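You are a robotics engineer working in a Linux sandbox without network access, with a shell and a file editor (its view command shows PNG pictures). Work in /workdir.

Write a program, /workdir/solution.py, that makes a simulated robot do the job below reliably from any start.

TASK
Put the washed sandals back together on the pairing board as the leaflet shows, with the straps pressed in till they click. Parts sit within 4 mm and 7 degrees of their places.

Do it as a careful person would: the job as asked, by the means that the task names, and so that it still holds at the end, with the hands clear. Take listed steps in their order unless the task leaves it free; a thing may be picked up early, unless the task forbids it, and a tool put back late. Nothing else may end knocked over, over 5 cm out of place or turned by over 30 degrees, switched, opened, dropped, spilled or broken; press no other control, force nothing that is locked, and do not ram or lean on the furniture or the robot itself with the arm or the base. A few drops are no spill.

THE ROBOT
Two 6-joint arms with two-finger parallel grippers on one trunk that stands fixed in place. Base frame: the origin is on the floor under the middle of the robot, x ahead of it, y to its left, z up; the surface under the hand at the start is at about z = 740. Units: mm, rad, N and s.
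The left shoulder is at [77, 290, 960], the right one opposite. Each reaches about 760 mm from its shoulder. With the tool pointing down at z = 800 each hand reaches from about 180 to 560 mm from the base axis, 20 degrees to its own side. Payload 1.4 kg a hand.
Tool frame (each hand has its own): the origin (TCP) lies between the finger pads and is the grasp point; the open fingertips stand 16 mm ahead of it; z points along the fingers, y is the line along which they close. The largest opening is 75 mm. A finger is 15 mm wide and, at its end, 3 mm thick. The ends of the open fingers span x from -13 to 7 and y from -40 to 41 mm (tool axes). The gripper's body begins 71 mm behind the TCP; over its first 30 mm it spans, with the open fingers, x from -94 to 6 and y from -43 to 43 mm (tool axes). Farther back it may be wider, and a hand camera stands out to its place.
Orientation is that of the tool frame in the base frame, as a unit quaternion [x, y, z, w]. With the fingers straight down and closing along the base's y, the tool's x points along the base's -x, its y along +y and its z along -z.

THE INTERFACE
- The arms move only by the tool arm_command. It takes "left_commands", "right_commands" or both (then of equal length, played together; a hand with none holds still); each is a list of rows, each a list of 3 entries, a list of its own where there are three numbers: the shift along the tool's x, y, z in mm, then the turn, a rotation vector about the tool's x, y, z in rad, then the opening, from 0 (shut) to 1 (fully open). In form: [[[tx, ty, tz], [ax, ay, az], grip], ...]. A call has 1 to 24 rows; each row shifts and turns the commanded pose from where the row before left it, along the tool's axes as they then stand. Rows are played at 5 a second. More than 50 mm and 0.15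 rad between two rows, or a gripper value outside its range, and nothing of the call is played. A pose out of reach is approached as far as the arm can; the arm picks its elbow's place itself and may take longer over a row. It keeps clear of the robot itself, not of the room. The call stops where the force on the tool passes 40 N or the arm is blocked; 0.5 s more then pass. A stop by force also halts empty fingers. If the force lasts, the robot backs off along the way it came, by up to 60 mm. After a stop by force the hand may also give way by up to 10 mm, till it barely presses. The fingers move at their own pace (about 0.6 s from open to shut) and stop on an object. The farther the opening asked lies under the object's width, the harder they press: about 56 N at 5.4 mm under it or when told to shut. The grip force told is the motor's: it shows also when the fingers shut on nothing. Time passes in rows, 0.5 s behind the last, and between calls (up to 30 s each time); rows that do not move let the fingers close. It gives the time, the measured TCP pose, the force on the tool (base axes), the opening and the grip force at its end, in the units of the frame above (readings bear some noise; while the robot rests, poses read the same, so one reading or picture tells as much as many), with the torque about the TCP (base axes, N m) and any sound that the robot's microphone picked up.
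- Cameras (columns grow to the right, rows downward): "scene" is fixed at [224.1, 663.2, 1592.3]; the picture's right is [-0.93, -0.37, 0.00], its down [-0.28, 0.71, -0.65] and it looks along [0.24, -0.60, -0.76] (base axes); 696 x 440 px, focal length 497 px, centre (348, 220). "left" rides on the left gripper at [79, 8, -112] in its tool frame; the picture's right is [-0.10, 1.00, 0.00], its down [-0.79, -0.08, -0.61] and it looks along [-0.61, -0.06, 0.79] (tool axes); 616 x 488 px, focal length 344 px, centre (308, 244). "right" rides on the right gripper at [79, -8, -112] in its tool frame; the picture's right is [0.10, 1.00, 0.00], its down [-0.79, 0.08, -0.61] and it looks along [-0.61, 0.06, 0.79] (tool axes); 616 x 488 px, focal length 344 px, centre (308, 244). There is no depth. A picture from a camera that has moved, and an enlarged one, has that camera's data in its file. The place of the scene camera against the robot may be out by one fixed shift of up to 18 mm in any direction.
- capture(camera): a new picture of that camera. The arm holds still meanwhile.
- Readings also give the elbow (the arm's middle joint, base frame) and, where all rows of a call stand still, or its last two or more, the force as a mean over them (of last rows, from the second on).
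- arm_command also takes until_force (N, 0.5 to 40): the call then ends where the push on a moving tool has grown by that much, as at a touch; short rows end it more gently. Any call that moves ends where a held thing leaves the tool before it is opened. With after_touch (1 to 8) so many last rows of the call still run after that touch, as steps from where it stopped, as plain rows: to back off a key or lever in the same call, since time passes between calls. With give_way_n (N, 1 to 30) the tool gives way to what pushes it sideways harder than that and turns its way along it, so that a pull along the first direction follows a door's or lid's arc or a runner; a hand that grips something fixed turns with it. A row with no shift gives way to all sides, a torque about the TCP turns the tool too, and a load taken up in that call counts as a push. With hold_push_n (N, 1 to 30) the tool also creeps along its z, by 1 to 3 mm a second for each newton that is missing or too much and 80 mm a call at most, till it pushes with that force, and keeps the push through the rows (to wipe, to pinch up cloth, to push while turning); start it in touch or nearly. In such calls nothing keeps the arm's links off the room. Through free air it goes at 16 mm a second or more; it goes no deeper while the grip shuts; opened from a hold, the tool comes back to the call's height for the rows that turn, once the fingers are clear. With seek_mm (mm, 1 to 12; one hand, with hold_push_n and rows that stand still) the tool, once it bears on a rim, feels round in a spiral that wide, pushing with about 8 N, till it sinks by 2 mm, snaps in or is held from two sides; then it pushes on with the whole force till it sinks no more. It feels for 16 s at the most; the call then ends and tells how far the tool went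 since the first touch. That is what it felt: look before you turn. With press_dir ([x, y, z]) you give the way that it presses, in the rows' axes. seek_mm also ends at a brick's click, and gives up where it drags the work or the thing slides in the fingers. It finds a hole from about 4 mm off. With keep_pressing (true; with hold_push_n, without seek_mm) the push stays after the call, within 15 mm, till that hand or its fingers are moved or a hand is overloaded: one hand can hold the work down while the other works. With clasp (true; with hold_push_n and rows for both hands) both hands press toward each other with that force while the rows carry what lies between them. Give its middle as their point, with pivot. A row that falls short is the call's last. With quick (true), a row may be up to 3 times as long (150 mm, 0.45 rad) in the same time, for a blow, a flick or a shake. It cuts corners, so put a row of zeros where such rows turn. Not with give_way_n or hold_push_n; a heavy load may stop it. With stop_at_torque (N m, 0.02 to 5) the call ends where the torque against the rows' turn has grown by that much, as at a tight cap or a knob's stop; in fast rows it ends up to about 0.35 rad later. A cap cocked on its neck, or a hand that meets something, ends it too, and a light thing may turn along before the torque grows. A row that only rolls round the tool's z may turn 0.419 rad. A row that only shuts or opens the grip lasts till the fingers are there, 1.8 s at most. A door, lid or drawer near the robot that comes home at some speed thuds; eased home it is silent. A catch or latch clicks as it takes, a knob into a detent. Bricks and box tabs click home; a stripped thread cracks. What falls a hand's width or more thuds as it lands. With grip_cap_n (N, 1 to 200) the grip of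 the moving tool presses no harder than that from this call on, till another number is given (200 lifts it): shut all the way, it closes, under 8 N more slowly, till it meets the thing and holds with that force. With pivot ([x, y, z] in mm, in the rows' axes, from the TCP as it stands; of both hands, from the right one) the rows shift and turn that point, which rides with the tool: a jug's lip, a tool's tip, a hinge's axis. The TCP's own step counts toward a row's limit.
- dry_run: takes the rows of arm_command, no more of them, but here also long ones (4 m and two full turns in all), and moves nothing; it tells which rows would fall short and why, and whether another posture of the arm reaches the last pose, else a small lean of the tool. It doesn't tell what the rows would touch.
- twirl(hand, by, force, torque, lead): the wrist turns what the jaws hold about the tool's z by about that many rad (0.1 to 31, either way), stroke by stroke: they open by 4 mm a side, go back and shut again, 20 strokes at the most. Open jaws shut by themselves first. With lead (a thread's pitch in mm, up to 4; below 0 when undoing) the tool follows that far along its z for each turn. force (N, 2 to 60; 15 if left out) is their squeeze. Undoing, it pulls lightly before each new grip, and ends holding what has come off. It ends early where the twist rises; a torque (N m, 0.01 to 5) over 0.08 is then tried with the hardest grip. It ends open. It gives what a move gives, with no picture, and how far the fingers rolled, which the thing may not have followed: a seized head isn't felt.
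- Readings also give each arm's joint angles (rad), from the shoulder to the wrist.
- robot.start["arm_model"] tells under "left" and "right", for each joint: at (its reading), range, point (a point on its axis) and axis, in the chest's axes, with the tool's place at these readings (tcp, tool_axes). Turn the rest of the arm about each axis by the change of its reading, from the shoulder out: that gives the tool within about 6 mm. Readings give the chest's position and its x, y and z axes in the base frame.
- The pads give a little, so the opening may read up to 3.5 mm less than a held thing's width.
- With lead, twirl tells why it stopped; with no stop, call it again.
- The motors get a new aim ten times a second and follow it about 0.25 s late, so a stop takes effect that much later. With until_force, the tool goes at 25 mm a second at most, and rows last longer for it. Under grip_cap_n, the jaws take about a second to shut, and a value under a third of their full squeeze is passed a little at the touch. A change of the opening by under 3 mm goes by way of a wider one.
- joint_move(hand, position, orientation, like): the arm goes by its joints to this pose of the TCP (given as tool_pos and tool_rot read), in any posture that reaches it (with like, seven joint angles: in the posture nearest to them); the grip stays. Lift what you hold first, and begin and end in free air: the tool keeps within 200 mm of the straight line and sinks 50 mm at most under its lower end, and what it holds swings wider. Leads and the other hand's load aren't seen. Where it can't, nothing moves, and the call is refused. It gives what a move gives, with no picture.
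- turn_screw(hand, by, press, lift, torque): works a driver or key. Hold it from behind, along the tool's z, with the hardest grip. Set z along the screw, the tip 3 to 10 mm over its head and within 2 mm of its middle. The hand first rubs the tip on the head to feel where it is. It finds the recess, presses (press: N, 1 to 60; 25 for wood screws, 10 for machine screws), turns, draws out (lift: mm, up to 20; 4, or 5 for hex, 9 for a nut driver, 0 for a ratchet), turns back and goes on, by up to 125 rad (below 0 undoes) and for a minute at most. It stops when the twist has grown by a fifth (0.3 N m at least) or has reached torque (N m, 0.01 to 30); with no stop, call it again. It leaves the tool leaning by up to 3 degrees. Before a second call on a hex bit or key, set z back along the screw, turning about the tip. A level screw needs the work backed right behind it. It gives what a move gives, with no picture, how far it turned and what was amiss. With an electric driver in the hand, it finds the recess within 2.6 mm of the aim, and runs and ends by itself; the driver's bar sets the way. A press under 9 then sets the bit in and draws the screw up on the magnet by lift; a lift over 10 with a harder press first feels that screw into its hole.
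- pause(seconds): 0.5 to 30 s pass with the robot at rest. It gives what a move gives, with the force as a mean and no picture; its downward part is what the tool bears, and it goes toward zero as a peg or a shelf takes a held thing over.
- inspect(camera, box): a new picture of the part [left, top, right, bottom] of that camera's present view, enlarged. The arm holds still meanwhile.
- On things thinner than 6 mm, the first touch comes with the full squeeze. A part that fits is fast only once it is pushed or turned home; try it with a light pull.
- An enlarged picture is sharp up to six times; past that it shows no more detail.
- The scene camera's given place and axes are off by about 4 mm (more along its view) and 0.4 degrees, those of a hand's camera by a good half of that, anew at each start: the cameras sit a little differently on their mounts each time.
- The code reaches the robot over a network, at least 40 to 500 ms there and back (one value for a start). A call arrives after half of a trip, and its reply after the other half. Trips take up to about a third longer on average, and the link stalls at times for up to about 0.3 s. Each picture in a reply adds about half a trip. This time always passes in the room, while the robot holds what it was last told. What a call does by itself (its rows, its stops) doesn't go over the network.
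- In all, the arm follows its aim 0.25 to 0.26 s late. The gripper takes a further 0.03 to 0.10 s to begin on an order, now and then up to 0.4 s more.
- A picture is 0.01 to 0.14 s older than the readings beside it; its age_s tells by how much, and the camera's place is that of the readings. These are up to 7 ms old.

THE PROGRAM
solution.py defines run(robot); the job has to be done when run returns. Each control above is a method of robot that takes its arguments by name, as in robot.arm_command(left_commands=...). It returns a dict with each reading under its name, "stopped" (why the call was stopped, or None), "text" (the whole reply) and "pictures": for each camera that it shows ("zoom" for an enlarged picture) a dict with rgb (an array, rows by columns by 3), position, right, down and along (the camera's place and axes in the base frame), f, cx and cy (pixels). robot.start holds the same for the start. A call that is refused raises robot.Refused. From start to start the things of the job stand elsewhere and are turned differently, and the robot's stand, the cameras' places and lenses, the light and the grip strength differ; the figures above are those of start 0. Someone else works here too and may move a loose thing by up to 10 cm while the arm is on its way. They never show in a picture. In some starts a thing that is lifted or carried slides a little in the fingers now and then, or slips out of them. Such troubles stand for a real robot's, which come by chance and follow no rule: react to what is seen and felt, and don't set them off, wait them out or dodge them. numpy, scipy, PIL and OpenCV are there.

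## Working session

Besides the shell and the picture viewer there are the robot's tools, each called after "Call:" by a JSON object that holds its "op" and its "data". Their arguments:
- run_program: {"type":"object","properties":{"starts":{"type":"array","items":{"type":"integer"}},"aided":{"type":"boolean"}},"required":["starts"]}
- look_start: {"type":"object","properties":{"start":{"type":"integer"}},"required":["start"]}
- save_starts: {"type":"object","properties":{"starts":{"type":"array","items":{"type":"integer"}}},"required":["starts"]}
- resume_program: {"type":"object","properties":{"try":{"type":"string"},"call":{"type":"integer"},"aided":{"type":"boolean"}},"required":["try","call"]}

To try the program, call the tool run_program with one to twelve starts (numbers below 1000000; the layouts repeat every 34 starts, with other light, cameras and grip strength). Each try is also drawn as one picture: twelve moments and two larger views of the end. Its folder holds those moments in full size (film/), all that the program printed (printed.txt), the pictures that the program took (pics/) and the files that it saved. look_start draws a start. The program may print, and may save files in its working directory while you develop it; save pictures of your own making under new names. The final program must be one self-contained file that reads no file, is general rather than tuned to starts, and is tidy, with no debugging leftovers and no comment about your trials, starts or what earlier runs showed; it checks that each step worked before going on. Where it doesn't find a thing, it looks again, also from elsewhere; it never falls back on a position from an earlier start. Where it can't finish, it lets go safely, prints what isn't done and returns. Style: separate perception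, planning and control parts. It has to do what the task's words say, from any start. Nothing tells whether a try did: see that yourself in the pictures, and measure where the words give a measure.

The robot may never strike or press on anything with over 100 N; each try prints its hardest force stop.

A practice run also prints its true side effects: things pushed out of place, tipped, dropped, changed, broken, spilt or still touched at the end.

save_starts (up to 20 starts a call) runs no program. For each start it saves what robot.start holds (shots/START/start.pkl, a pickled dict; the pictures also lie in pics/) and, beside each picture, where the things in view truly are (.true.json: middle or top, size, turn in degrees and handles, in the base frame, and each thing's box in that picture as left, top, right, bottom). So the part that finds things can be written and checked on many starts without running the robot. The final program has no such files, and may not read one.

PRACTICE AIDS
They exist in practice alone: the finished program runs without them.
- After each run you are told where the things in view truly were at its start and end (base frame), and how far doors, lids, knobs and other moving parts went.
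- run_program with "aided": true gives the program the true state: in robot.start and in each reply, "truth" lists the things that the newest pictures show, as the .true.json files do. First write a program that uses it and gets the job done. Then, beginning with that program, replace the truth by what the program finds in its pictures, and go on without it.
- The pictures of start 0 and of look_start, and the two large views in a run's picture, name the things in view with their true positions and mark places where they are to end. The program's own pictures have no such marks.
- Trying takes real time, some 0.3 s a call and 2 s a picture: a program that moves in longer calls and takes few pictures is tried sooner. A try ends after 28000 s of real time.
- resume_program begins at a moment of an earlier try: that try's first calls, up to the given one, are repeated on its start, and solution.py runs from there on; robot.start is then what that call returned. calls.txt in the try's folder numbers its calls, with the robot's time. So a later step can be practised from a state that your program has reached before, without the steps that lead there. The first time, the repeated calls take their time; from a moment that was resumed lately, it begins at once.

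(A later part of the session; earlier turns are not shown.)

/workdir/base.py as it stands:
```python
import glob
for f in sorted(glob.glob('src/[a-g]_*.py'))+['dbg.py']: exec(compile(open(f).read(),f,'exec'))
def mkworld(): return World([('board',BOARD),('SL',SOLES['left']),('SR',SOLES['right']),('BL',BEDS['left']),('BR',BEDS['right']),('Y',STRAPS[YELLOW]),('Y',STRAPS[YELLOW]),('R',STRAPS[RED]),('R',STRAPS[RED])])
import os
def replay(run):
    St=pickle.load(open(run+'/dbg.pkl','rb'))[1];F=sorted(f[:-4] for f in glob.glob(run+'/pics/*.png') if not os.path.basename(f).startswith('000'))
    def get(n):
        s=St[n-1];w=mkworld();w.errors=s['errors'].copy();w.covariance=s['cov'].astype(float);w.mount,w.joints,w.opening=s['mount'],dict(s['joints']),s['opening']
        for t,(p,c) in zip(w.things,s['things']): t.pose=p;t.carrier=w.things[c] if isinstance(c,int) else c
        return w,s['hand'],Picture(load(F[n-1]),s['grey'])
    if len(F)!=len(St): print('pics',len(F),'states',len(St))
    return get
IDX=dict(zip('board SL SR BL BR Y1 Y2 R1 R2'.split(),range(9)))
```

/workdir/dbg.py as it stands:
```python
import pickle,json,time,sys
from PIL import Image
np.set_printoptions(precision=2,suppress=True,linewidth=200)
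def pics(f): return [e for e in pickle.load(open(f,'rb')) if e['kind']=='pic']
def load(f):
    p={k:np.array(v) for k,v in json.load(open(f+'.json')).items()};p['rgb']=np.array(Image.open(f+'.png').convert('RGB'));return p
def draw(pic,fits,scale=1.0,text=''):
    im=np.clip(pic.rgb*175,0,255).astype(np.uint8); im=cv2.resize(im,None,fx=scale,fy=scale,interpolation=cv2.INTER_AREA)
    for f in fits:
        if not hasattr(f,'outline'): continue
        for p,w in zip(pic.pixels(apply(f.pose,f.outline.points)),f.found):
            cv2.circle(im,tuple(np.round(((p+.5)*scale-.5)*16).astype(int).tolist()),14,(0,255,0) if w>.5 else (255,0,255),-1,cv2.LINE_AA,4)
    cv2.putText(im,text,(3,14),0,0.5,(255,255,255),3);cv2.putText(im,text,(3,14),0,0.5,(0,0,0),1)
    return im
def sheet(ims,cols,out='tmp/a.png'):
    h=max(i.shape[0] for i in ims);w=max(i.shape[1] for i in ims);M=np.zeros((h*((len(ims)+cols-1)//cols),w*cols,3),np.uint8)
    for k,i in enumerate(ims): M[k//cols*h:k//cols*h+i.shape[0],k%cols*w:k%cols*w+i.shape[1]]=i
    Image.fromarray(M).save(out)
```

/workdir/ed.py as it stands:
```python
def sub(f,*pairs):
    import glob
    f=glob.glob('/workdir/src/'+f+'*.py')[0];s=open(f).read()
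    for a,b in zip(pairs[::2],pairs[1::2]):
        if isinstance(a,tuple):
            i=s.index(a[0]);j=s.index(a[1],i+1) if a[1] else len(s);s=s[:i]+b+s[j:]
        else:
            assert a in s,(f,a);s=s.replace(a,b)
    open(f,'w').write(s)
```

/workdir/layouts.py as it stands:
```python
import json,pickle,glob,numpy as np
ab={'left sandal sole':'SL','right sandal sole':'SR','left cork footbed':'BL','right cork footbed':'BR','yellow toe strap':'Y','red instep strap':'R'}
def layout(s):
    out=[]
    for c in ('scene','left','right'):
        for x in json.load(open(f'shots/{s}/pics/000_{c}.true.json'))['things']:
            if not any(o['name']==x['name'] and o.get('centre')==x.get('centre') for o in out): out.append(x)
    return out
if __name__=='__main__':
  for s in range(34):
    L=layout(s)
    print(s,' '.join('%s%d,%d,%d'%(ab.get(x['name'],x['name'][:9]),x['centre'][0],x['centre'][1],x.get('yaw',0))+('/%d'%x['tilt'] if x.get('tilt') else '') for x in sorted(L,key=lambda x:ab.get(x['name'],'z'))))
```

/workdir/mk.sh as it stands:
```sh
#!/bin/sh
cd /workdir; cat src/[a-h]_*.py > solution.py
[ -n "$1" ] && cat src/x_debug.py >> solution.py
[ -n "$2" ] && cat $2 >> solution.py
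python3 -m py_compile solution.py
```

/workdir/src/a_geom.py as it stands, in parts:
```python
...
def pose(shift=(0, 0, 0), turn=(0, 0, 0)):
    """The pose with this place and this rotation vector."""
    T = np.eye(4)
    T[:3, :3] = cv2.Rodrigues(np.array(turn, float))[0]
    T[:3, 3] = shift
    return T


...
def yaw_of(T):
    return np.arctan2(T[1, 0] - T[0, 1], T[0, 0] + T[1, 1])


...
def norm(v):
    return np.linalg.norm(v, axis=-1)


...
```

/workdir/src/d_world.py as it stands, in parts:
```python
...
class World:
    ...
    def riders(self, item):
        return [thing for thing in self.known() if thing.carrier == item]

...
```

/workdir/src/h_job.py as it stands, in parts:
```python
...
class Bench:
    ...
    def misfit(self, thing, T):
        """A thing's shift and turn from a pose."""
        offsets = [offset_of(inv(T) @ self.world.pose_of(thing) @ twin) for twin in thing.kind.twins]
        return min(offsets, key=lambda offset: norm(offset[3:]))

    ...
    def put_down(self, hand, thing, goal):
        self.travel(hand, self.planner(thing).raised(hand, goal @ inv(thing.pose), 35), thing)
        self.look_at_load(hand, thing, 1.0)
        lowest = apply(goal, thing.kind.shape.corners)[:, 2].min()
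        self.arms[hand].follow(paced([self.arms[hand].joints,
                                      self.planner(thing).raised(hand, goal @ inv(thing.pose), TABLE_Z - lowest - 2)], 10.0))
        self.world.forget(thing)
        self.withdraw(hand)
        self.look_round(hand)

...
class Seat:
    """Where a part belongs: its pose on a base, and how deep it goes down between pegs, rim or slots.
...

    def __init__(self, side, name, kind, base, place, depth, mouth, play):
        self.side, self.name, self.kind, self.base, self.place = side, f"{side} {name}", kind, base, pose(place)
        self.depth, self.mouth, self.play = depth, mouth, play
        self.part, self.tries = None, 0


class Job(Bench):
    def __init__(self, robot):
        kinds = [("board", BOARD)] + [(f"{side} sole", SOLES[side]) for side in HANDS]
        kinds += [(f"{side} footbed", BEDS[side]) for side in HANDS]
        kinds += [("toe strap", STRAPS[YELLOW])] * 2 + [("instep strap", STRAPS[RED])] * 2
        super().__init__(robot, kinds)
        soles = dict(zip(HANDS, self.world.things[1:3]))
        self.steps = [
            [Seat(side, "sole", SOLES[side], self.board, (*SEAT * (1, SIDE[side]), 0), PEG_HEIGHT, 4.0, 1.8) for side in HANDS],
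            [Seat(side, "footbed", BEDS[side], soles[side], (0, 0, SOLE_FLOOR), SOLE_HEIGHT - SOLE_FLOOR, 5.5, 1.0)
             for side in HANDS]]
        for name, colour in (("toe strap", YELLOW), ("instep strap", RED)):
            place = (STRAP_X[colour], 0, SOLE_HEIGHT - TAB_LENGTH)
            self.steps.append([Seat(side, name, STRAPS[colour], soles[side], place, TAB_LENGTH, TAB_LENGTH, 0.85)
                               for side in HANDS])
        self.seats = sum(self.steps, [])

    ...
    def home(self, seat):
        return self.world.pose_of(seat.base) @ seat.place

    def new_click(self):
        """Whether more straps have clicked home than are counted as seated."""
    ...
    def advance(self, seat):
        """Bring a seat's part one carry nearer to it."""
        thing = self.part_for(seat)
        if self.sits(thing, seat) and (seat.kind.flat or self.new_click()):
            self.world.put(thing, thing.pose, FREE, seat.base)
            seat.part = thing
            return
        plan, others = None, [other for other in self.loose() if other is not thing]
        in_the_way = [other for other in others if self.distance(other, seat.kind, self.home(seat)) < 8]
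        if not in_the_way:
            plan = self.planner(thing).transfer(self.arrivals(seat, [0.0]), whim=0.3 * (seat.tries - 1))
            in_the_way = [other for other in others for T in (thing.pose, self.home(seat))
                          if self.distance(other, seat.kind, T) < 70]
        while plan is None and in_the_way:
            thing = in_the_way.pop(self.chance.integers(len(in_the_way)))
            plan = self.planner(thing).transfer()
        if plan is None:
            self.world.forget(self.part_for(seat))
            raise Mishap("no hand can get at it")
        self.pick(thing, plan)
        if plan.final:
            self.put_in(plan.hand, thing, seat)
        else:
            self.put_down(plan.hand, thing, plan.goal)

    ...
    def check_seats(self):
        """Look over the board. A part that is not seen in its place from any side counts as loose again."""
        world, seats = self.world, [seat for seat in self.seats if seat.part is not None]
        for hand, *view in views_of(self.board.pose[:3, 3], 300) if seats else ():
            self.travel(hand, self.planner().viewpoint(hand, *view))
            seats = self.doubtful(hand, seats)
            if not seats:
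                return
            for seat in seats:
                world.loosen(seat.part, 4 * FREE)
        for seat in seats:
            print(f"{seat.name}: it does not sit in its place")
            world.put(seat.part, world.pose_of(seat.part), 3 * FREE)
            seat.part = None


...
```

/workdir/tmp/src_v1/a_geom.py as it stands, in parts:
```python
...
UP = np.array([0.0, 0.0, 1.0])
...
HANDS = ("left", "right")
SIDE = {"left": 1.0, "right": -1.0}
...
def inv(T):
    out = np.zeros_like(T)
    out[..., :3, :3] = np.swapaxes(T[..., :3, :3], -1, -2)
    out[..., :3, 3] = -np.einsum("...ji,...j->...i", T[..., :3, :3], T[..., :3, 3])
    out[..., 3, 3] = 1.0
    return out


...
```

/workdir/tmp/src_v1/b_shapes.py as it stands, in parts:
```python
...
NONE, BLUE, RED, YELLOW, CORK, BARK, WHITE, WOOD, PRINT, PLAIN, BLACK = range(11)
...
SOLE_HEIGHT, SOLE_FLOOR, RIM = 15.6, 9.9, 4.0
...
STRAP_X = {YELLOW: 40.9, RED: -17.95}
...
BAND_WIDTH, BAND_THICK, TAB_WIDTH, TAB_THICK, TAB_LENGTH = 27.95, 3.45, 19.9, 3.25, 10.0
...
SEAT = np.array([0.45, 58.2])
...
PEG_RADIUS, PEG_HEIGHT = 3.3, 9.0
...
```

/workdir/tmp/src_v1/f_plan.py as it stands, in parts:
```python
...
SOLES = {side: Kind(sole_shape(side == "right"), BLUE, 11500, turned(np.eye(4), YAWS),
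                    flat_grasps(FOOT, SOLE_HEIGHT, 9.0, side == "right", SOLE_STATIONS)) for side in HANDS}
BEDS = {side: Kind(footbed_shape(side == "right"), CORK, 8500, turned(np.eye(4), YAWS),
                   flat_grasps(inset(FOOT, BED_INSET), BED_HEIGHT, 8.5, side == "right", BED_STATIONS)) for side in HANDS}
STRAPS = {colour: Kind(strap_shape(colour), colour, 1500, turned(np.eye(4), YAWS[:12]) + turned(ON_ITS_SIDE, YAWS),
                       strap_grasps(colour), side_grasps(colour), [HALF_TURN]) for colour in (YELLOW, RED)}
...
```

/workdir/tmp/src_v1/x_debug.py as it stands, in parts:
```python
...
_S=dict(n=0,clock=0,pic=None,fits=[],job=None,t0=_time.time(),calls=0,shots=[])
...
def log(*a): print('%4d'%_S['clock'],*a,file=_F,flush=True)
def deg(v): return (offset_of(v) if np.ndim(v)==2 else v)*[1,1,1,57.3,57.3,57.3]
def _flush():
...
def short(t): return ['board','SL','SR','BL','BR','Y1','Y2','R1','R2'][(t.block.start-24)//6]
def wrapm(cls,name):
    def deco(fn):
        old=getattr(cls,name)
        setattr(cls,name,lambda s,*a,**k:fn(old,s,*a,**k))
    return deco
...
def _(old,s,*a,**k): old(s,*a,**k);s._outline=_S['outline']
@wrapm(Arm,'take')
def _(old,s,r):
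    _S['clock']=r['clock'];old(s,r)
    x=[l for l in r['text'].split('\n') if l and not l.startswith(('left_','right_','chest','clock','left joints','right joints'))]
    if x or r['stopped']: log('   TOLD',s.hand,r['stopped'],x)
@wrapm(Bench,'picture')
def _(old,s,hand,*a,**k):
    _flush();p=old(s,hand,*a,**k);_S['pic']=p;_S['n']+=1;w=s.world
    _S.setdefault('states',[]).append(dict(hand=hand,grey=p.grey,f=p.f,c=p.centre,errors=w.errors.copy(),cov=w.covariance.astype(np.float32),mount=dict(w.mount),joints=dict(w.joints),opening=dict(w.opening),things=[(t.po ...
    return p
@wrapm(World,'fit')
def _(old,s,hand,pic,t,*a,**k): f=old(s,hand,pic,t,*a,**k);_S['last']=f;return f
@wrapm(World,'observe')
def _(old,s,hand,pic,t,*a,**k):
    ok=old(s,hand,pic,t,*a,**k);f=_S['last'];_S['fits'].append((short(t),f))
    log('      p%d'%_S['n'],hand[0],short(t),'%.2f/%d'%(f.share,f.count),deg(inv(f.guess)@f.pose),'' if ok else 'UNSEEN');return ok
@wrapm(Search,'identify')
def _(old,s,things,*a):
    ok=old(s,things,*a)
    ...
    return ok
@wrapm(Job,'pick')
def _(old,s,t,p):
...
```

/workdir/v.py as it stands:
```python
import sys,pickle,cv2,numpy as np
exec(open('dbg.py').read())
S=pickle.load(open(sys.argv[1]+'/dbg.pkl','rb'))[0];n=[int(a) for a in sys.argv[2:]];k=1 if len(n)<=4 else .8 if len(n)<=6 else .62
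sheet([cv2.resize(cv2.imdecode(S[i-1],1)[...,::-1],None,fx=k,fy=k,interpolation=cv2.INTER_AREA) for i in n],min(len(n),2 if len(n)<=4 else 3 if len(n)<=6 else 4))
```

```bash
cd /workdir && cat > tmp/e3.py <<'E'
from ed import sub
sub('h_','''    def __init__(self, side, name, kind, base, place, depth, mouth, play):
        self.side, self.name, self.kind, self.base, self.place = side, f"{side} {name}", kind, base, pose(place)
        self.depth, self.mouth, self.play = depth, mouth, play
        self.part, self.tries = None, 0
''','''    def __init__(self, world, side, name, kind, base, place, depth, mouth, play):
        self.world, self.side, self.name, self.kind, self.base = world, side, f"{side} {name}", kind, base
        self.place, self.depth, self.mouth, self.play, self.tries = pose(place), depth, mouth, play, 0

    @property
    def part(self):
        return next((thing for thing in self.world.riders(self.base) if thing.kind is self.kind), None)


def leaflet_steps(world):
    """The seats of each step of the leaflet, in its order."""
    board, soles = world.things[0], dict(zip(HANDS, world.things[1:3]))
    yield [Seat(world, side, "sole", SOLES[side], board, (*SEAT * (1, SIDE[side]), 0), PEG_HEIGHT, 4.0, 1.8)
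           for side in HANDS]
    yield [Seat(world, side, "footbed", BEDS[side], soles[side], SOLE_FLOOR * UP, SOLE_HEIGHT - SOLE_FLOOR, 5.5, 1.0)
           for side in HANDS]
    for name, colour in (("toe strap", YELLOW), ("instep strap", RED)):
        place = (STRAP_X[colour], 0, SOLE_HEIGHT - TAB_LENGTH)
        yield [Seat(world, side, name, STRAPS[colour], soles[side], place, TAB_LENGTH, TAB_LENGTH, 0.85) for side in HANDS]
''',
('        soles = dict(zip(HANDS, self','        self.seats ='),'        self.steps = list(leaflet_steps(self.world))\n',
'''seat.base)
            seat.part = thing
''','''seat.base)
''','''        seat.part = thing
        self.withdraw''','''        self.withdraw''','''            seat.part = None
''','')
sub('x_debug',("@wrapm(Arm,'take')","@wrapm(Bench,'picture')"),'''@wrapm(Arm,'take')
def _(old,s,r):
    _S['clock']=r['clock'];old(s,r)
    x=[l for l in r['text'].split('\\n') if l and not l.startswith(('left_','right_','chest','clock','left joints','right joints','stops so far'))]
    if (x or r['stopped']) and r['clock']>0: log('TOLD',s.hand,r['stopped'],x)
class _Spy:
    def __init__(s,r): s.r=r;s.last={}
    def __getattr__(s,n):
        f=getattr(s.r,n)
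        if n not in ('capture','inspect'): return f
        def g(**k):
            r=f(**k)
            if 'heard' in r['text']: log('TOLD in picture',r['text'])
            _S.setdefault('truth',{})[_S['n']+1]=r.get('truth')
            return r
        return g
''',
("@wrapm(Job,'pick')",''),'''@wrapm(Search,'find_load')
def _(old,s,t,*a):
    was=t.pose;_S['learnt']=None;ok=old(s,t,*a);f=_S['learnt'] or _S['last'];_S['fits'].append((short(t),f));d=deg(inv(was)@t.pose)
    log('      p%d'%_S['n'] if ok and abs(d).max()<3 else '  SLID p%d'%_S['n'],'load',short(t),'%.2f/%d'%(f.share,f.count),d,'' if ok else 'UNSEEN');return ok
@wrapm(World,'learn')
def _(old,s,f): _S['learnt']=f;old(s,f)
@wrapm(World,'forget')
def _(old,s,t): log('    forget',short(t),_tb.extract_stack()[-3].name);old(s,t)
@wrapm(Bench,'pick')
def _(old,s,t,p):
    M=t.pose@p.grasp
    log('PICK',short(t),p.hand,'cost %.1f final %d'%(p.cost,p.final),'at %.0f'%p.grasp[0,3],'lean %.0f cant %.0f'%(np.degrees(np.arctan2(-M[2,0],-M[2,2])),np.degrees(np.arcsin(M[2,1]))),'from %.0f,%.0f,%.0f'%(*t.pose[:2,3],np.degrees(yaw_of(t.pose))),'to %.0f,%.0f,%.0f'%(*p.goal[:2,3],np.degrees(yaw_of(p.goal))))
    n=_S['n'];old(s,t,p);log('  in hand',min([deg(w@p.grasp@t.pose) for w in t.kind.twins],key=lambda e:norm(e[3:])),'width',s.arms[p.hand].opening,'reaches',_S['n']-n-2)
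@wrapm(Job,'look_closely')
def _(old,s,h,t,seat,*a):
    z=old(s,h,t,seat,*a);who=_tb.extract_stack()[-3].name;_S['seq']=_S.get('seq','')+('s' if who=='line_up' else 'D')
    log('    p%d'%_S['n'],who,deg(s.misfit(t,s.home(seat))),'top %.1f'%z);return z
@wrapm(Arm,'push_down')
def _(old,s,f): _S['seq']+='P';old(s,f)
@wrapm(Job,'sits')
def _(old,s,t,seat):
    r=old(s,t,seat)
    if _tb.extract_stack()[-3].name=='doubtful': log('    sits' if r else '  SITS NOT',short(t),deg(s.misfit(t,s.home(seat))))
    return r
@wrapm(Job,'put_in')
def _(old,s,h,t,seat):
    _S['seq']=''
    try: old(s,h,t,seat)
    finally: log('PUT_IN',short(t),seat.part is not None,_S['seq'],deg(s.misfit(t,s.home(seat))) if t.pose is not None and seat.base.pose is not None else '');log('    drag',s.arms[h].drag*1e3,'sag',s.arms[h].sag*1e3)
@wrapm(Job,'check_seats')
def _(old,s): n=_S['n'];old(s);log('CHECK views',_S['n']-n,'empty',[q.name for q in s.seats if q.part is None][:2])
@wrapm(Mishap,'__init__')
def _(old,s,*a): old(s,*a);log('MISHAP p%d'%_S['n'],*a)
_run=run
def run(robot):
    try: _run(_Spy(robot))
    finally:
        _flush();_pickle.dump((_S['shots'],_S.get('states'),_S.get('truth')),open('dbg.pkl','wb'));log('END pics',_S['n'],'real %.0f cpu %.0f'%(_time.time()-_S['t0'],_time.process_time()))
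''')
E
PYTHONPATH=. python3 tmp/e3.py && ./mk.sh dbg && cat findtest.py && cat > L <<'E'
#!/bin/sh
# usage: ./L 019 [level]  level 0: headlines, 1: + in hand, 2: + details
for d in runs/$1*; do echo "== $d"; case ${2:-0} in 0) grep -E '^ *[0-9]+ ([A-Z]|  [A-Z])' $d/log.txt | grep -v "heard: snap'\]$";; 1) grep -E '^ *[0-9]+ {1,3}[A-Za-z]' $d/log.txt;; 2) grep -v '      p' $d/log.txt;; esac | cut -c1-170; done
E
chmod +x L
```

```text
exec(open('base.py').read())
from layouts import layout,ab
ims=[]
for s in eval(sys.argv[1]):
    d=pickle.load(open(f'shots/{s}/start.pkl','rb'));w=mkworld();t0=time.time()
    for h in HANDS: w.note_reading(h,joints_from_reading(h,d[h+'_joint angles']),75)
    P={h:Picture(d['pictures'][h]) for h in HANDS}
    for h in HANDS: w.find_mount(h,P[h])
    for h in HANDS: Search(w,h,P[h]).find_missing()
    line=''
    for t in w.known():
        T=w.pose_of(t);c=apply(T,t.kind.middle)
        if t.name=='board': line+='board %d %d %.1f '%(*c[:2],np.degrees(yaw_of(T)));continue
        x=min([x for x in layout(s) if ab.get(x['name'])==t.name],key=lambda x:norm(c-x['centre']))
        e=np.degrees(wrap((yaw_of(T)-np.radians(x['yaw']))*len(t.kind.twins))/len(t.kind.twins));dd=norm(c-x['centre'])
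        line+=('%s '%t.name if dd<7 and abs(e)<4 else '%s(%d,%d)!! '%(t.name,dd,e))
    print(s,line,'%.1fs'%(time.time()-t0))
    for h in HANDS:
        im=np.clip(P[h].rgb*175,0,255).astype(np.uint8);wh=sketch(P[h],w.bodies(h))[1].astype(np.uint8)
        im[cv2.morphologyEx(wh,cv2.MORPH_GRADIENT,np.ones((2,2),np.uint8))>0]=(0,255,0);ims.append(cv2.resize(im[:400],None,fx=.65,fy=.65,interpolation=cv2.INTER_AREA))
sheet(ims[:16],4)
```

```bash
cd /workdir && python3 findtest.py "range(34)" 2>&1 | tail -36
```

```text
0 board 553 -1 -2.1 SL SR(10,-1)!! BL(15,-2)!! BR(9,-2)!! Y Y R(13,-2)!!  2.6s
1 board 573 -62 -5.1 SL(38,-5)!! SR(11,-4)!! BL(23,-4)!! Y(18,-4)!! Y(5,-4)!! R(53,-8)!!  1.9s
2 board 450 94 -3.5 SL(9,-3)!! SR(19,-3)!! BL Y Y(14,-2)!! R(18,-3)!!  2.6s
3 board 458 -51 -1.1 SL SR BL(24,3)!! BR(8,0)!! Y Y  2.5s
4 board 558 -100 -1.0 SL(16,-1)!! SR BL BR(7,0)!! Y Y R R(7,0)!!  2.6s
5 board 546 10 0.5 SL SR BL BR(18,0)!! Y(12,0)!! Y R(8,0)!!  3.3s
6 board 453 -7 -0.8 SL SR(9,0)!! BL BR Y Y R(16,-4)!! R(8,-1)!!  2.6s
7 board 559 -49 0.6 SL BL(10,-1)!! BR Y Y(12,-1)!! R  2.7s
8  0.1s
9 board 506 102 0.4 SR BL Y Y R  2.0s
10 board 515 70 5.2 SL(17,4)!! SR(30,4)!! BL(30,7)!! BR(28,4)!! Y(18,6)!! Y(9,4)!!  3.0s
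11 board 510 55 2.1 SL(7,1)!! SR(13,2)!! BL(11,0)!! Y Y(11,0)!! R(19,0)!!  2.2s
12 board 554 47 -0.7 SL SR BR Y Y(7,0)!! R  3.0s
13 board 512 55 1.3 SL SR(10,-2)!! BL BR(7,0)!! Y  2.7s
14 board 563 5 0.5 SL(7,0)!! SR(10,0)!! BR(7,0)!! Y(7,0)!! Y(8,1)!! R(93,-1)!!  2.8s
15 board 490 -16 -3.4 SL(11,-2)!! SR BL(7,-1)!! BR(13,-3)!! Y(7,0)!! Y R  3.1s
16  0.1s
17 board 460 -49 -0.8 SL(23,3)!! SR BL(14,3)!! Y Y R(36,3)!!  2.2s
18 board 497 -61 -2.8 SL SR(23,-2)!! BL(8,-3)!! Y R(15,-3)!!  1.7s
19 board 502 -96 -0.7 SL Y(7,0)!! Y(7,0)!! R R(8,0)!!  1.7s
20 board 452 95 -1.4 SL SR(10,-1)!! BL(10,-1)!! BR Y(7,-1)!! Y R R(14,0)!!  2.8s
21  0.1s
22 board 553 -95 0.9 Y R  1.0s
23 board 559 54 -0.6 SL(8,-1)!! SR BL(24,-4)!! BR(10,-1)!! Y Y(7,0)!! R(10,0)!!  2.3s
24 board 518 -10 -3.5 SL(25,-3)!! SR(12,-3)!! BL(16,-3)!! Y Y  1.8s
25 board 461 -46 3.7 SL(18,4)!! SR(20,3)!! BL(12,2)!! BR(23,3)!! Y(12,2)!! R(12,3)!!  2.0s
26 board 510 9 0.7 SL(10,0)!! SR(10,0)!! BL(839,76)!! Y Y(7,0)!!  1.9s
27 board 450 42 -0.6 SL(7,0)!! SR(11,0)!! BL(8,0)!! BR Y(10,0)!! Y(8,0)!! R R(11,3)!!  2.4s
28 board 553 45 -0.5 SR BL BR Y(6,-4)!! Y R R  2.0s
29  0.1s
30  0.1s
31 board 505 -55 0.1 SL SR BR Y Y R(20,4)!!  2.5s
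32 board 494 -60 -0.9 SL(13,-1)!! SR(19,0)!! BR(10,-1)!! Y(14,0)!! Y(12,0)!!  2.1s
33 board 450 42 -2.1 SL SR(16,-1)!! BL(10,-2)!! BR(9,-2)!! Y(8,-1)!! Y R(21,-2)!!  2.5s
```

Call:
{"op": "run_program", "data": {"starts": [13,7], "aided": true}}

```text
start 13: the program ran to its end; ended at 763 s after 334 calls; force stops 1, the hardest at 41 N; side effects: none; picture: runs/019_start13/film.png
truly, at the start (base frame, mm): left sandal sole middle [461.0, 265.0, 748.0], turned -2.0 degrees; left cork footbed middle [461.0, -384.0, 747.0], turned 20.0 degrees; right sandal sole middle [438.0, -200.0, 748.0], turned -14.0 degrees; right cork footbed middle [494.0, 413.0, 747.0], turned -176.0 degrees; yellow toe strap middle [344.0, 152.0, 764.0], turned -53.0 degrees; red instep strap middle [644.0, 322.0, 772.0], turned 105.0 degrees; yellow toe strap middle [351.0, -97.0, 764.0], turned 85.0 degrees; red instep strap middle [669.0, -221.0, 772.0], turned -4.0 degrees; steel sieve middle [395.0, -585.0, 748.0], turned -90.0 degrees; red drain bung middle [492.0, -585.0, 760.0], turned -90.0 degrees; wooden draining board middle [540.0, -585.0, 748.0], turned -90.0 degrees; blue roller brush middle [573.0, -585.0, 771.0], turned -90.0 degrees; leaflet middle [718.0, -590.0, 883.0], turned -90.0 degrees; leaflet middle [721.0, 50.0, 883.0], turned -90.0 degrees
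truly, at the end (base frame, mm): left sandal sole middle [510.0, 106.0, 760.0], turned 0.0 degrees; left cork footbed middle [511.0, 105.0, 769.0], turned 0.0 degrees; right sandal sole middle [507.0, -9.0, 760.0], turned -2.0 degrees; right cork footbed middle [508.0, -10.0, 769.0], turned -2.0 degrees; yellow toe strap middle [551.0, 106.0, 782.0], turned -180.0 degrees; red instep strap middle [492.0, 106.0, 790.0], turned 0.0 degrees; yellow toe strap middle [548.0, -11.0, 782.0], turned 178.0 degrees; red instep strap middle [489.0, -9.0, 790.0], turned -2.0 degrees; steel sieve middle [395.0, -585.0, 748.0], turned -90.0 degrees; red drain bung middle [492.0, -585.0, 760.0], turned -90.0 degrees; wooden draining board middle [540.0, -585.0, 748.0], turned -90.0 degrees; blue roller brush middle [573.0, -585.0, 771.0], turned -90.0 degrees
left sole: the left arm did not get there: stopped in row 6 (left hand): the force on the tool passed its limit at 41 N (the readings are from after the stop); the commanded pose is now the measured one
right footbed: it does not go in
Both sandals are together.

start 7: the program ran to its end; ended at 1090 s after 462 calls; force stops 0; side effects: none; picture: runs/019_start7/film.png
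truly, at the start (base frame, mm): left sandal sole middle [486.0, 164.0, 748.0], turned -3.0 degrees; left cork footbed middle [506.0, -457.0, 747.0], turned -145.0 degrees; right sandal sole middle [570.0, -248.0, 748.0], turned 27.0 degrees; right cork footbed middle [453.0, 387.0, 747.0], turned -129.0 degrees; yellow toe strap middle [440.0, 70.0, 754.0], turned 140.0 degrees; red instep strap middle [622.0, 324.0, 772.0], turned 131.0 degrees; yellow toe strap middle [390.0, -161.0, 764.0], turned 38.0 degrees; red instep strap middle [715.0, -370.0, 772.0], turned 99.0 degrees
truly, at the end (base frame, mm): left sandal sole middle [560.0, 9.0, 760.0], turned 0.0 degrees; left cork footbed middle [561.0, 9.0, 769.0], turned 0.0 degrees; right sandal sole middle [557.0, -107.0, 760.0], turned 0.0 degrees; right cork footbed middle [558.0, -106.0, 769.0], turned 0.0 degrees; yellow toe strap middle [407.0, -21.0, 754.0], turned -179.0 degrees; red instep strap middle [622.0, 324.0, 772.0], turned 131.0 degrees; yellow toe strap middle [598.0, -107.0, 782.0], turned 0.0 degrees; red instep strap middle [715.0, -370.0, 772.0], turned 99.0 degrees; steel sieve middle [445.0, -685.0, 748.0], turned -90.0 degrees; red scrap tray middle [540.0, 600.0, 752.0], turned -90.0 degrees; red drain bung middle [542.0, -685.0, 760.0], turned -90.0 degrees
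left toe strap: it is not between the fingers
Not done: left toe strap, left instep strap, right instep strap
```

```bash
cd /workdir; ./L 019 1
```

```text
== runs/019_start13
  40 PICK SL left cost 0.0 final 1 at -48 lean 0 cant 0 from 464,267,-1 to 513,111,1
  64   in hand [2.2 0.6 0.5 0.3 0.1 0.4] width 54.2 reaches 1
  71 TOLD left stopped in row 6 (left hand): the force on the tool passed its limit at 41 N (the readings are from after the stop); the commanded pose is now the measured
  72 MISHAP p9 the left arm did not get there: stopped in row 6 (left hand): the force on the tool passed its limit at 41 N (the readings are from after the stop); the co
  72 PUT_IN SL False  [  6.8  -2.6  24.8  -8.8 -20.1  -0.2]
  80   SLID p10 load SL 0.94/259 [ -5.3  -0.4 -13.8   1.3  16.5  -0.9] 
  90 PICK SL left cost 0.2 final 1 at -49 lean 5 cant 0 from 508,255,-0 to 513,111,1
 108   in hand [-0.5 -0.5 -0.9  0.2  0.5 -0.5] width 54.2 reaches 1
 118   SLID p16 load SL 0.90/262 [-2.2  0.6 -6.   0.9  8.1  0.5] 
 136 PUT_IN SL True ssD [ 1.6 -1.4  0.2 -0.2  0.3  0. ]
 136 PICK SR right cost 0.5 final 1 at -50 lean 15 cant 0 from 448,-200,-14 to 516,-6,1
 160   in hand [ 1.2 -0.2  1.2 -0.2  0.1  0. ] width 54.0 reaches 2
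 171   SLID p25 load SR 0.89/273 [-2.3  0.7 -6.9  0.5  8.2  0.7] 
 188 PUT_IN SR True ssD [-1.5 -1.1  1.5 -0.3  0.4  0.1]
 188 PICK BL right cost 1.3 final 1 at -41 lean 40 cant 0 from 470,-386,21 to 515,107,0
 204   in hand [ 1.9  0.2  0.9 -0.1 -0.4  0.1] width 44.2 reaches 1
 243 PUT_IN BL True ssssD [ 0.2 -0.7  0.2 -0.3  0.1  0.1]
 243 PICK BR left cost 5.4 final 0 at -17 lean 10 cant 0 from 497,413,-176 to 420,296,90
 272   in hand [ 2.2 -0.4  1.2 -1.4 -3.2 -0.1] width 45.6 reaches 1
 291 PICK BR left cost 0.5 final 1 at -21 lean 25 cant 0 from 420,295,90 to 511,-10,0
 313   in hand [-1.3 -0.2  1.6  0.8  0.3 -0.6] width 46.8 reaches 1
 326   SLID p48 load BR 0.68/136 [-1.   0.1 -1.1  0.1  7.   0.2] 
 409 MISHAP p69 it does not go in
 409 PUT_IN BR False ssDssssDsDssDsDsDssDsD [-0.9 -1.8  4.5 -0.1  0.1  0.2]
 427 PICK BR left cost 0.6 final 1 at -21 lean 25 cant 0 from 508,252,0 to 510,-11,-0
 441   in hand [-2.1 -0.1  0.1  0.9  0.4 -0.4] width 46.6 reaches 1
 451   SLID p76 load BR 0.55/110 [-1.   0.3 -1.3 -0.3  7.2  0.5] 
 468 PUT_IN BR True ssD [-0.3 -0.2  0.6  0.2  0.1  0.2]
 468 PICK Y2 left cost 0.7 final 1 at -0 lean 28 cant 5 from 347,152,127 to 550,106,1
 483   in hand [-0.5  1.8  2.2 -0.9  0.4 -0.6] width 27.1 reaches 1
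 512 TOLD left None ['heard: snap']
 520 PUT_IN Y2 True sssDP [ 0.  0.  0. -0. -0.  0.]
 520 PICK Y1 right cost 0.9 final 1 at -0 lean 49 cant 0 from 356,-100,85 to 550,-12,178
 546   in hand [-1.8  0.9 -2.1 -0.7  2.3 -0.2] width 27.1 reaches 1
 583 TOLD right None ['heard: snap']
 590 PUT_IN Y1 True sssssDP [ 0. -0.  0.  0. -0.  0.]
 590 PICK R1 left cost 0.5 final 1 at -0 lean 35 cant 0 from 649,319,104 to 493,103,0
 621   in hand [ 0.7  0.1 -0.7  0.3 -0.7 -0.2] width 27.1 reaches 1
 656 TOLD left None ['heard: snap']
 663 PUT_IN R1 True ssssDP [ 0.  0.  0. -0. -0.  0.]
 663 PICK R2 right cost 4.6 final 1 at -0 lean 28 cant -22 from 672,-226,-5 to 488,-12,-3
 694   in hand [-0.7  0.9 -0.3 -0.1  0.5 -1. ] width 27.4 reaches 2
 722 TOLD right None ['heard: snap']
 729 PUT_IN R2 True sssDPP [-0.  0.  0. -0. -0.  0.]
 756 CHECK views 2 empty []
 762 END pics 117 real 526 cpu 47
== runs/019_start7
  42 PICK SL left cost 0.4 final 1 at -51 lean 25 cant 0 from 488,164,-3 to 560,8,-0
  60   in hand [-0.2 -0.1  0.6  0.   0.  -0. ] width 54.2 reaches 1
  69   SLID p11 load SL 0.92/271 [-0.9  0.1 -2.7 -0.   3.4  0.1] 
  84 PUT_IN SL True ssD [-0.5  0.4  0.8  0.1  0.3 -0.1]
  84 PICK SR right cost 0.1 final 1 at -49 lean 10 cant 0 from 572,-249,28 to 560,-108,-0
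 116   in hand [ 1.3 -0.3 -0.1  0.1  0.1 -0.1] width 54.0 reaches 3
 127   SLID p21 load SR 0.89/244 [-2.3  1.  -7.4  0.3  8.6  1.1] 
 142 PUT_IN SR True ssD [-2.4  1.5  0.9  0.1  0.4  0.1]
 142 PICK BL right cost 5.8 final 0 at -17 lean 10 cant 0 from 511,-457,-145 to 469,-285,75
 162   in hand [ 2.7  0.2  1.8  0.8 -1.  -1.1] width 45.7 reaches 1
 180 PICK BL right cost 0.8 final 1 at -23 lean 35 cant 0 from 469,-286,75 to 561,10,0
 200   in hand [ 0.4  0.4  0.5 -0.2  0.1  0.7] width 46.3 reaches 1
 213   SLID p34 load BL 0.88/115 [-1.3 -0.  -1.6 -0.6  8.9 -0. ] 
 227 PUT_IN BL True ssD [ 0.8  0.   0.1 -0.2  0.1 -0.2]
 227 PICK BR left cost 5.8 final 0 at -18 lean 0 cant 0 from 454,390,-129 to 426,199,60
 252   in hand [ 2.3 -0.2  0.7 -0.9 -0.5 -0.5] width 45.7 reaches 1
 274 PICK BR right cost 1.0 final 1 at -23 lean 35 cant 0 from 425,200,60 to 560,-105,0
 312   SLID p47 load BR 0.95/120 [19.8 -0.3  2.   2.3  0.1  0.8] 
 312   in hand [17.6 -0.6  0.3  2.4  0.4  0.7] width 44.3 reaches 3
 338 PUT_IN BR True ssD [ 0.1  0.9  0.6 -0.1  0.1 -0.2]
 338 PICK Y2 left cost 2.8 final 0 at 14 lean 50 cant -0 from 462,56,-40 to 449,157,75
 359   SLID p55 load Y2 0.61/56 [ 1.5 -1.6  0.8 -4.6 -2.7  0.1] 
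 359   in hand [ 2.3 -1.2 -1.  -4.3 -2.9 -0.1] width 5.2 reaches 1
 369   SLID p56 load Y2 0.74/72 [ 2.9 -1.2  2.7 -2.5 -3.4  1.2] 
 379 PICK Y2 right cost 3.0 final 0 at 14 lean 50 cant 0 from 452,151,78 to 402,112,165
 401   SLID p60 load Y2 0.89/90 [ 4.5 -1.8  1.4 -3.2 -3.6  2.5] 
 401   in hand [ 4.1 -1.6  2.  -3.6 -3.4  2.5] width 4.6 reaches 1
 437 PICK Y2 left cost 7.6 final 0 at 14 lean 0 cant 0 from 405,117,160 to 416,91,-60
 455   SLID p66 load Y2 0.98/98 [ 1.   2.9 -0.4  3.3 -1.   0.1] 
 455   in hand [ 1.1  0.8 -0.6  3.6 -1.   0.3] width 8.0 reaches 1
 491 PICK Y2 left cost 3.2 final 0 at 14 lean 50 cant 0 from 421,86,-63 to 492,114,90
 520   SLID p74 load Y2 0.91/92 [ 2.2  0.3  2.9  3.4 -1.2 -2.2] 
 520   in hand [ 3.4  1.6  2.6  3.3 -1.1 -2.4] width 4.6 reaches 2
 562 PICK Y1 right cost 2.1 final 1 at -1 lean -14 cant 15 from 394,-160,39 to 601,-103,1
 583   in hand [-0.3  1.2  0.2  0.6  0.2  0.5] width 27.4 reaches 2
 608 TOLD right None ['heard: snap']
 614 PUT_IN Y1 True sssDP [ 0.  0.  0.  0. -0.  0.]
 614 PICK Y2 left cost 7.5 final 0 at 15 lean 12 cant 0 from 481,160,103 to 405,-86,0
 638   in hand [ 0.  -0.3 -0.3 -0.2 -0.3  0.2] width 7.3 reaches 1
 656 PICK Y2 right cost 2.9 final 0 at 14 lean 50 cant -0 from 411,-89,1 to 470,-220,-75
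 681   SLID p95 load Y2 0.82/74 [ 2.7  1.4  2.5  3.1 -1.2 -2.8] 
 681   in hand [ 3.3  1.5  2.6  3.3 -1.1 -2.6] width 4.6 reaches 1
 700 PICK Y2 right cost 7.6 final 0 at 14 lean 0 cant 0 from 452,-233,-122 to 427,-168,15
 720   in hand [ 0.9  1.3 -0.4  3.3 -0.3  0.5] width 8.0 reaches 1
 773 PICK Y2 right cost 3.2 final 0 at 14 lean 50 cant -0 from 427,-168,15 to 492,-221,-90
 799   in hand [ 2.7  1.4  2.7  3.2 -0.9 -2.2] width 4.4 reaches 2
 829 PICK Y2 left cost 6.1 final 0 at 14 lean 50 cant -0 from 507,-232,-75 to 401,-87,-165
 852 MISHAP p116 it is not between the fingers
 876 CHECK views 1 empty ['left toe strap', 'left instep strap']
 886 PICK Y2 left cost 7.3 final 0 at 14 lean 50 cant -0 from 507,-232,-75 to 401,-108,-165
 919   SLID p123 load Y2 0.78/79 [ 5.3  5.7  3.8  7.1 -5.  -2.7] 
 919   in hand [ 6.7  1.9  4.2  6.8 -5.3 -2.4] width 5.5 reaches 2
 957 PICK Y2 left cost 10.1 final 0 at 15 lean 24 cant 0 from 390,-92,-176 to 432,90,-75
 988   in hand [ 0.7 -0.9 -0.6  0.7 -0.9 -0.1] width 7.4 reaches 2
1023 PICK Y2 left cost 5.6 final 0 at 14 lean 50 cant 0 from 432,87,-76 to 401,-20,-165
1046   SLID p137 load Y2 0.80/68 [ 2.6 -1.5  1.6 -3.6 -3.4  1.9] 
1046   in hand [ 3.1 -1.8  1.6 -3.4 -3.6  2. ] width 4.3 reaches 1
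1084 CHECK views 1 empty ['left toe strap', 'left instep strap']
1090 END pics 140 real 642 cpu 58
```

View /workdir/runs/019_start13/film.png

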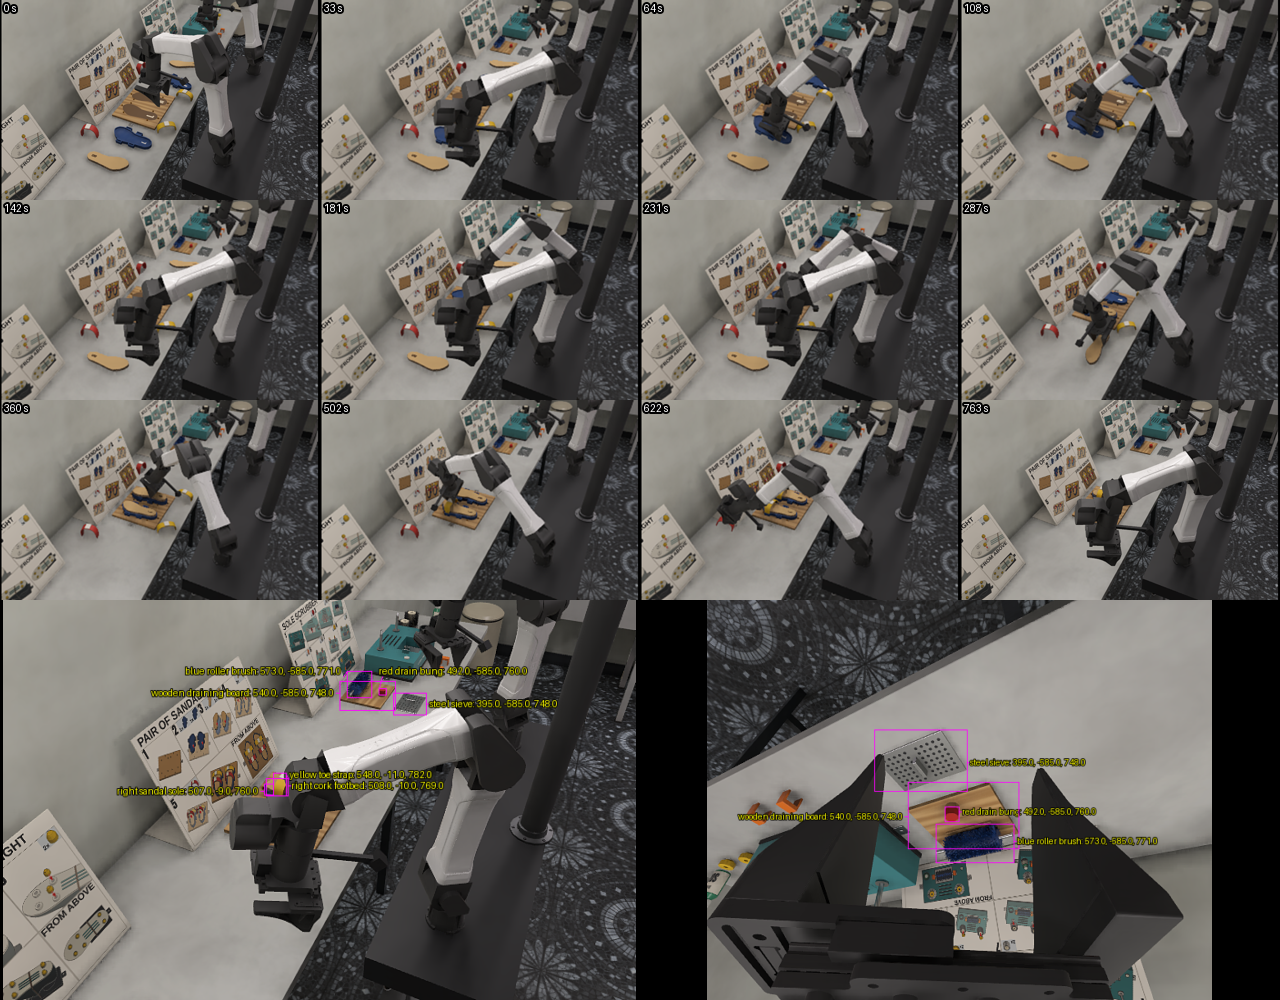

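```bash
cd /workdir && grep -E " SL | SR " runs/015_start13/log.txt | grep "      p" | sed -n 5,22p | cut -c1-100; awk '$1>=313 && $1<=410' runs/019_start13/log.txt | cut -c1-100 | head -48; python3 v.py runs/019_start13 48 50 51 56
```

```text
  53       p6 l SL 0.99/352 [-1.3 -1.1  0.5  0.1  0.1 -0. ] 
  58       p7 l SL 0.98/321 [-0.9 -0.5  0.8  0.1  0.1 -0.1] 
  64       p8 l SL 0.95/203 [ 0.1 -0.5  0.1  0.2  0.   0.3] 
  69       p9 l SL 0.91/196 [-0.1 -0.  -0.  -0.   0.1 -0. ] 
  73       p10 l SL 0.94/201 [-0. -0.  0. -0.  0.  0.] 
  78       p11 l SL 0.98/207 [-0.1  0.   0.1  0.   0.1 -0. ] 
  82       p12 l SL 0.90/190 [ 0.1 -0.  -0.  -0.  -0.   0. ] 
  90       p13 l SL 0.93/311 [-1.  -0.  -0.9 -0.1  0.5 -0. ] 
 101       p14 r SR 0.99/372 [ 0.2 -1.7 -1.4 -0.3  0.  -0.1] 
 105       p15 r SR 0.99/434 [ 0.3 -2.1 -1.8 -0.2  0.1 -0.2] 
 111       p16 r SR 0.93/288 [ 0.3  0.2 -0.   0.3 -0.1 -0.2] 
 116       p17 r SR 0.95/294 [-0.1 -0.1  0.1 -0.2  0.1  0. ] 
 121       p18 r SR 0.93/290 [ 0.   0.  -0.  -0.1 -0.   0. ] 
 125       p19 r SR 0.91/281 [-0.1  0.  -0.   0.2  0.  -0. ] 
 130       p20 r SR 0.94/288 [-0.  0. -0.  0.  0.  0.] 
 134       p21 r SR 0.91/280 [ 0. -0. -0.  0. -0. -0.] 
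 143       p22 r SR 0.95/334 [-1.4  0.  -4.  -0.3  0.7 -0.1] 
 189       p27 l SL 0.96/349 [ 2.  -0.5  1.6 -0.1 -0.5  0.2] 
 313       p46 load BR 0.94/131 [-0.5  0.4  0.4  0.7  0.4 -0.4] 
 313   in hand [-1.3 -0.2  1.6  0.8  0.3 -0.6] width 46.8 reaches 1
 321       p47 l SR 0.92/170 [ 1.4 -2.5  3.3 -0.5 -0.3  0. ] 
 321       p47 load BR 0.67/98 [-0.1  0.1  0.2 -0.2  0.  -0. ] 
 326       p48 l SR 0.86/221 [ 0.8 -2.3  2.4 -0.2 -0.3 -0.7] 
 326   SLID p48 load BR 0.68/136 [-1.   0.1 -1.1  0.1  7.   0.2] 
 326     p48 line_up [ 0.5  0.  10.9 -0.4  6.4  0.9] top 21.1
 331       p49 l SR 0.84/234 [ 0.2 -1.   1.2 -0.2 -0.1 -0.2] 
 331       p49 load BR 0.57/120 [-0.   0.1  0.1 -0.2 -0.   0.1] 
 331     p49 line_up [ 1.9 -1.3  8.6 -0.5 -0.1  0.2] top 8.9
 334       p50 l SR 0.87/222 [-0.1 -0.6  0.4 -0.  -0.  -0.1] 
 334       p50 load BR 0.60/122 [-0.1  0.   0.   0.   0.   0. ] 
 334     p50 insert [ 1.2 -1.   4.7 -0.2 -0.   0.3] top 4.8
 339       p51 l SR 0.83/203 [ 0.4 -0.4  0.8 -0.1 -0.1 -0.1] 
 339       p51 load BR 0.71/131 [-0.2 -0.   0.   0.2  0.  -0.1] 
 339     p51 line_up [-1.9  1.6  4.8  0.3  0.2 -0.3] top 5.1
 343       p52 l SR 0.86/230 [ 0.  -0.6  0.6 -0.1 -0.  -0.1] 
 343       p52 load BR 0.65/127 [ 0.2 -0.1 -0.   0.   0.  -0.1] 
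 343     p52 line_up [ 3.4 -2.1 13.8 -0.6 -0.6 -0.1] top 14.8
 347       p53 l SR 0.87/227 [ 0.  -0.2  0.5 -0.  -0.1  0. ] 
 347       p53 load BR 0.61/127 [ 0.1  0.1 -0.  -0.  -0.   0.1] 
 347     p53 line_up [ 0.2 -3.   9.1 -0.3 -0.4 -0.1] top 9.7
 352       p54 l SR 0.88/229 [ 0.5 -0.4  0.6 -0.  -0.1 -0.1] 
 352       p54 load BR 0.59/120 [-0.   0.   0.   0.1  0.  -0. ] 
 352     p54 line_up [1.4 0.8 6.3 0.1 0.  0. ] top 6.3
 355       p55 l SR 0.85/214 [-0.2 -0.4  0.  -0.   0.  -0. ] 
 355       p55 load BR 0.65/122 [-0.1  0.   0.  -0.1  0.   0. ] 
 355     p55 insert [ 0.7  1.2  4.9 -0.  -0.   0.1] top 4.9
 360       p56 l SR 0.84/226 [ 0.7  0.1  0.7 -0.1 -0.1  0. ] 
 360       p56 load BR 0.62/126 [ 0.2  0.  -0.  -0.1 -0.   0.1] 
 360     p56 line_up [ 0.3 -0.3  9.8 -0.4 -0.5  0.1] top 10.5
 362       p57 l SR 0.82/198 [ 0.1 -0.5  0.2 -0.  -0.  -0.1] 
 362       p57 load BR 0.70/123 [-0.2 -0.1 -0.   0.3  0.  -0.2] 
 362     p57 insert [-1.3  0.8  4.7  0.3 -0.1 -0.1] top 5.0
 367       p58 l SR 0.84/229 [-0.  -0.5  0.7 -0.1 -0.  -0. ] 
 367       p58 load BR 0.68/136 [ 0.2  0.1  0.1 -0.3 -0.   0.1] 
 367     p58 line_up [ 1.7 -0.4  9.  -0.6 -0.3  0.2] top 9.5
 371       p59 l SR 0.84/238 [ 0.4 -0.5  0.8 -0.  -0.1 -0.1] 
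 371       p59 load BR 0.61/121 [ 0.1 -0.   0.  -0.1 -0.   0. ] 
 371     p59 line_up [ 2.1 -1.8  9.  -0.3 -0.3 -0. ] top 9.4
 374       p60 l SR 0.87/227 [-0.2 -0.1  0.1  0.   0.  -0. ] 
 374       p60 load BR 0.60/122 [-0.1  0.1  0.   0.   0.   0.1] 
 374     p60 insert [ 1.  -1.1  4.8 -0.1 -0.   0. ] top 4.8
 379       p61 l SR 0.87/228 [ 0.6 -0.2  0.7 -0.1 -0.1  0. ] 
 379       p61 load BR 0.60/126 [ 0.  -0.  -0.1  0.1  0.  -0. ] 
 379     p61 line_up [ 0.1  0.2  6.3  0.3  0.1 -0.1] top 6.6
 382       p62 l SR 0.87/236 [-0.3 -0.4 -0.1 -0.1  0.1  0. ] 
 382       p62 load BR 0.62/128 [-0.2 -0.1 -0.   0.5  0.1 -0.2] 
```

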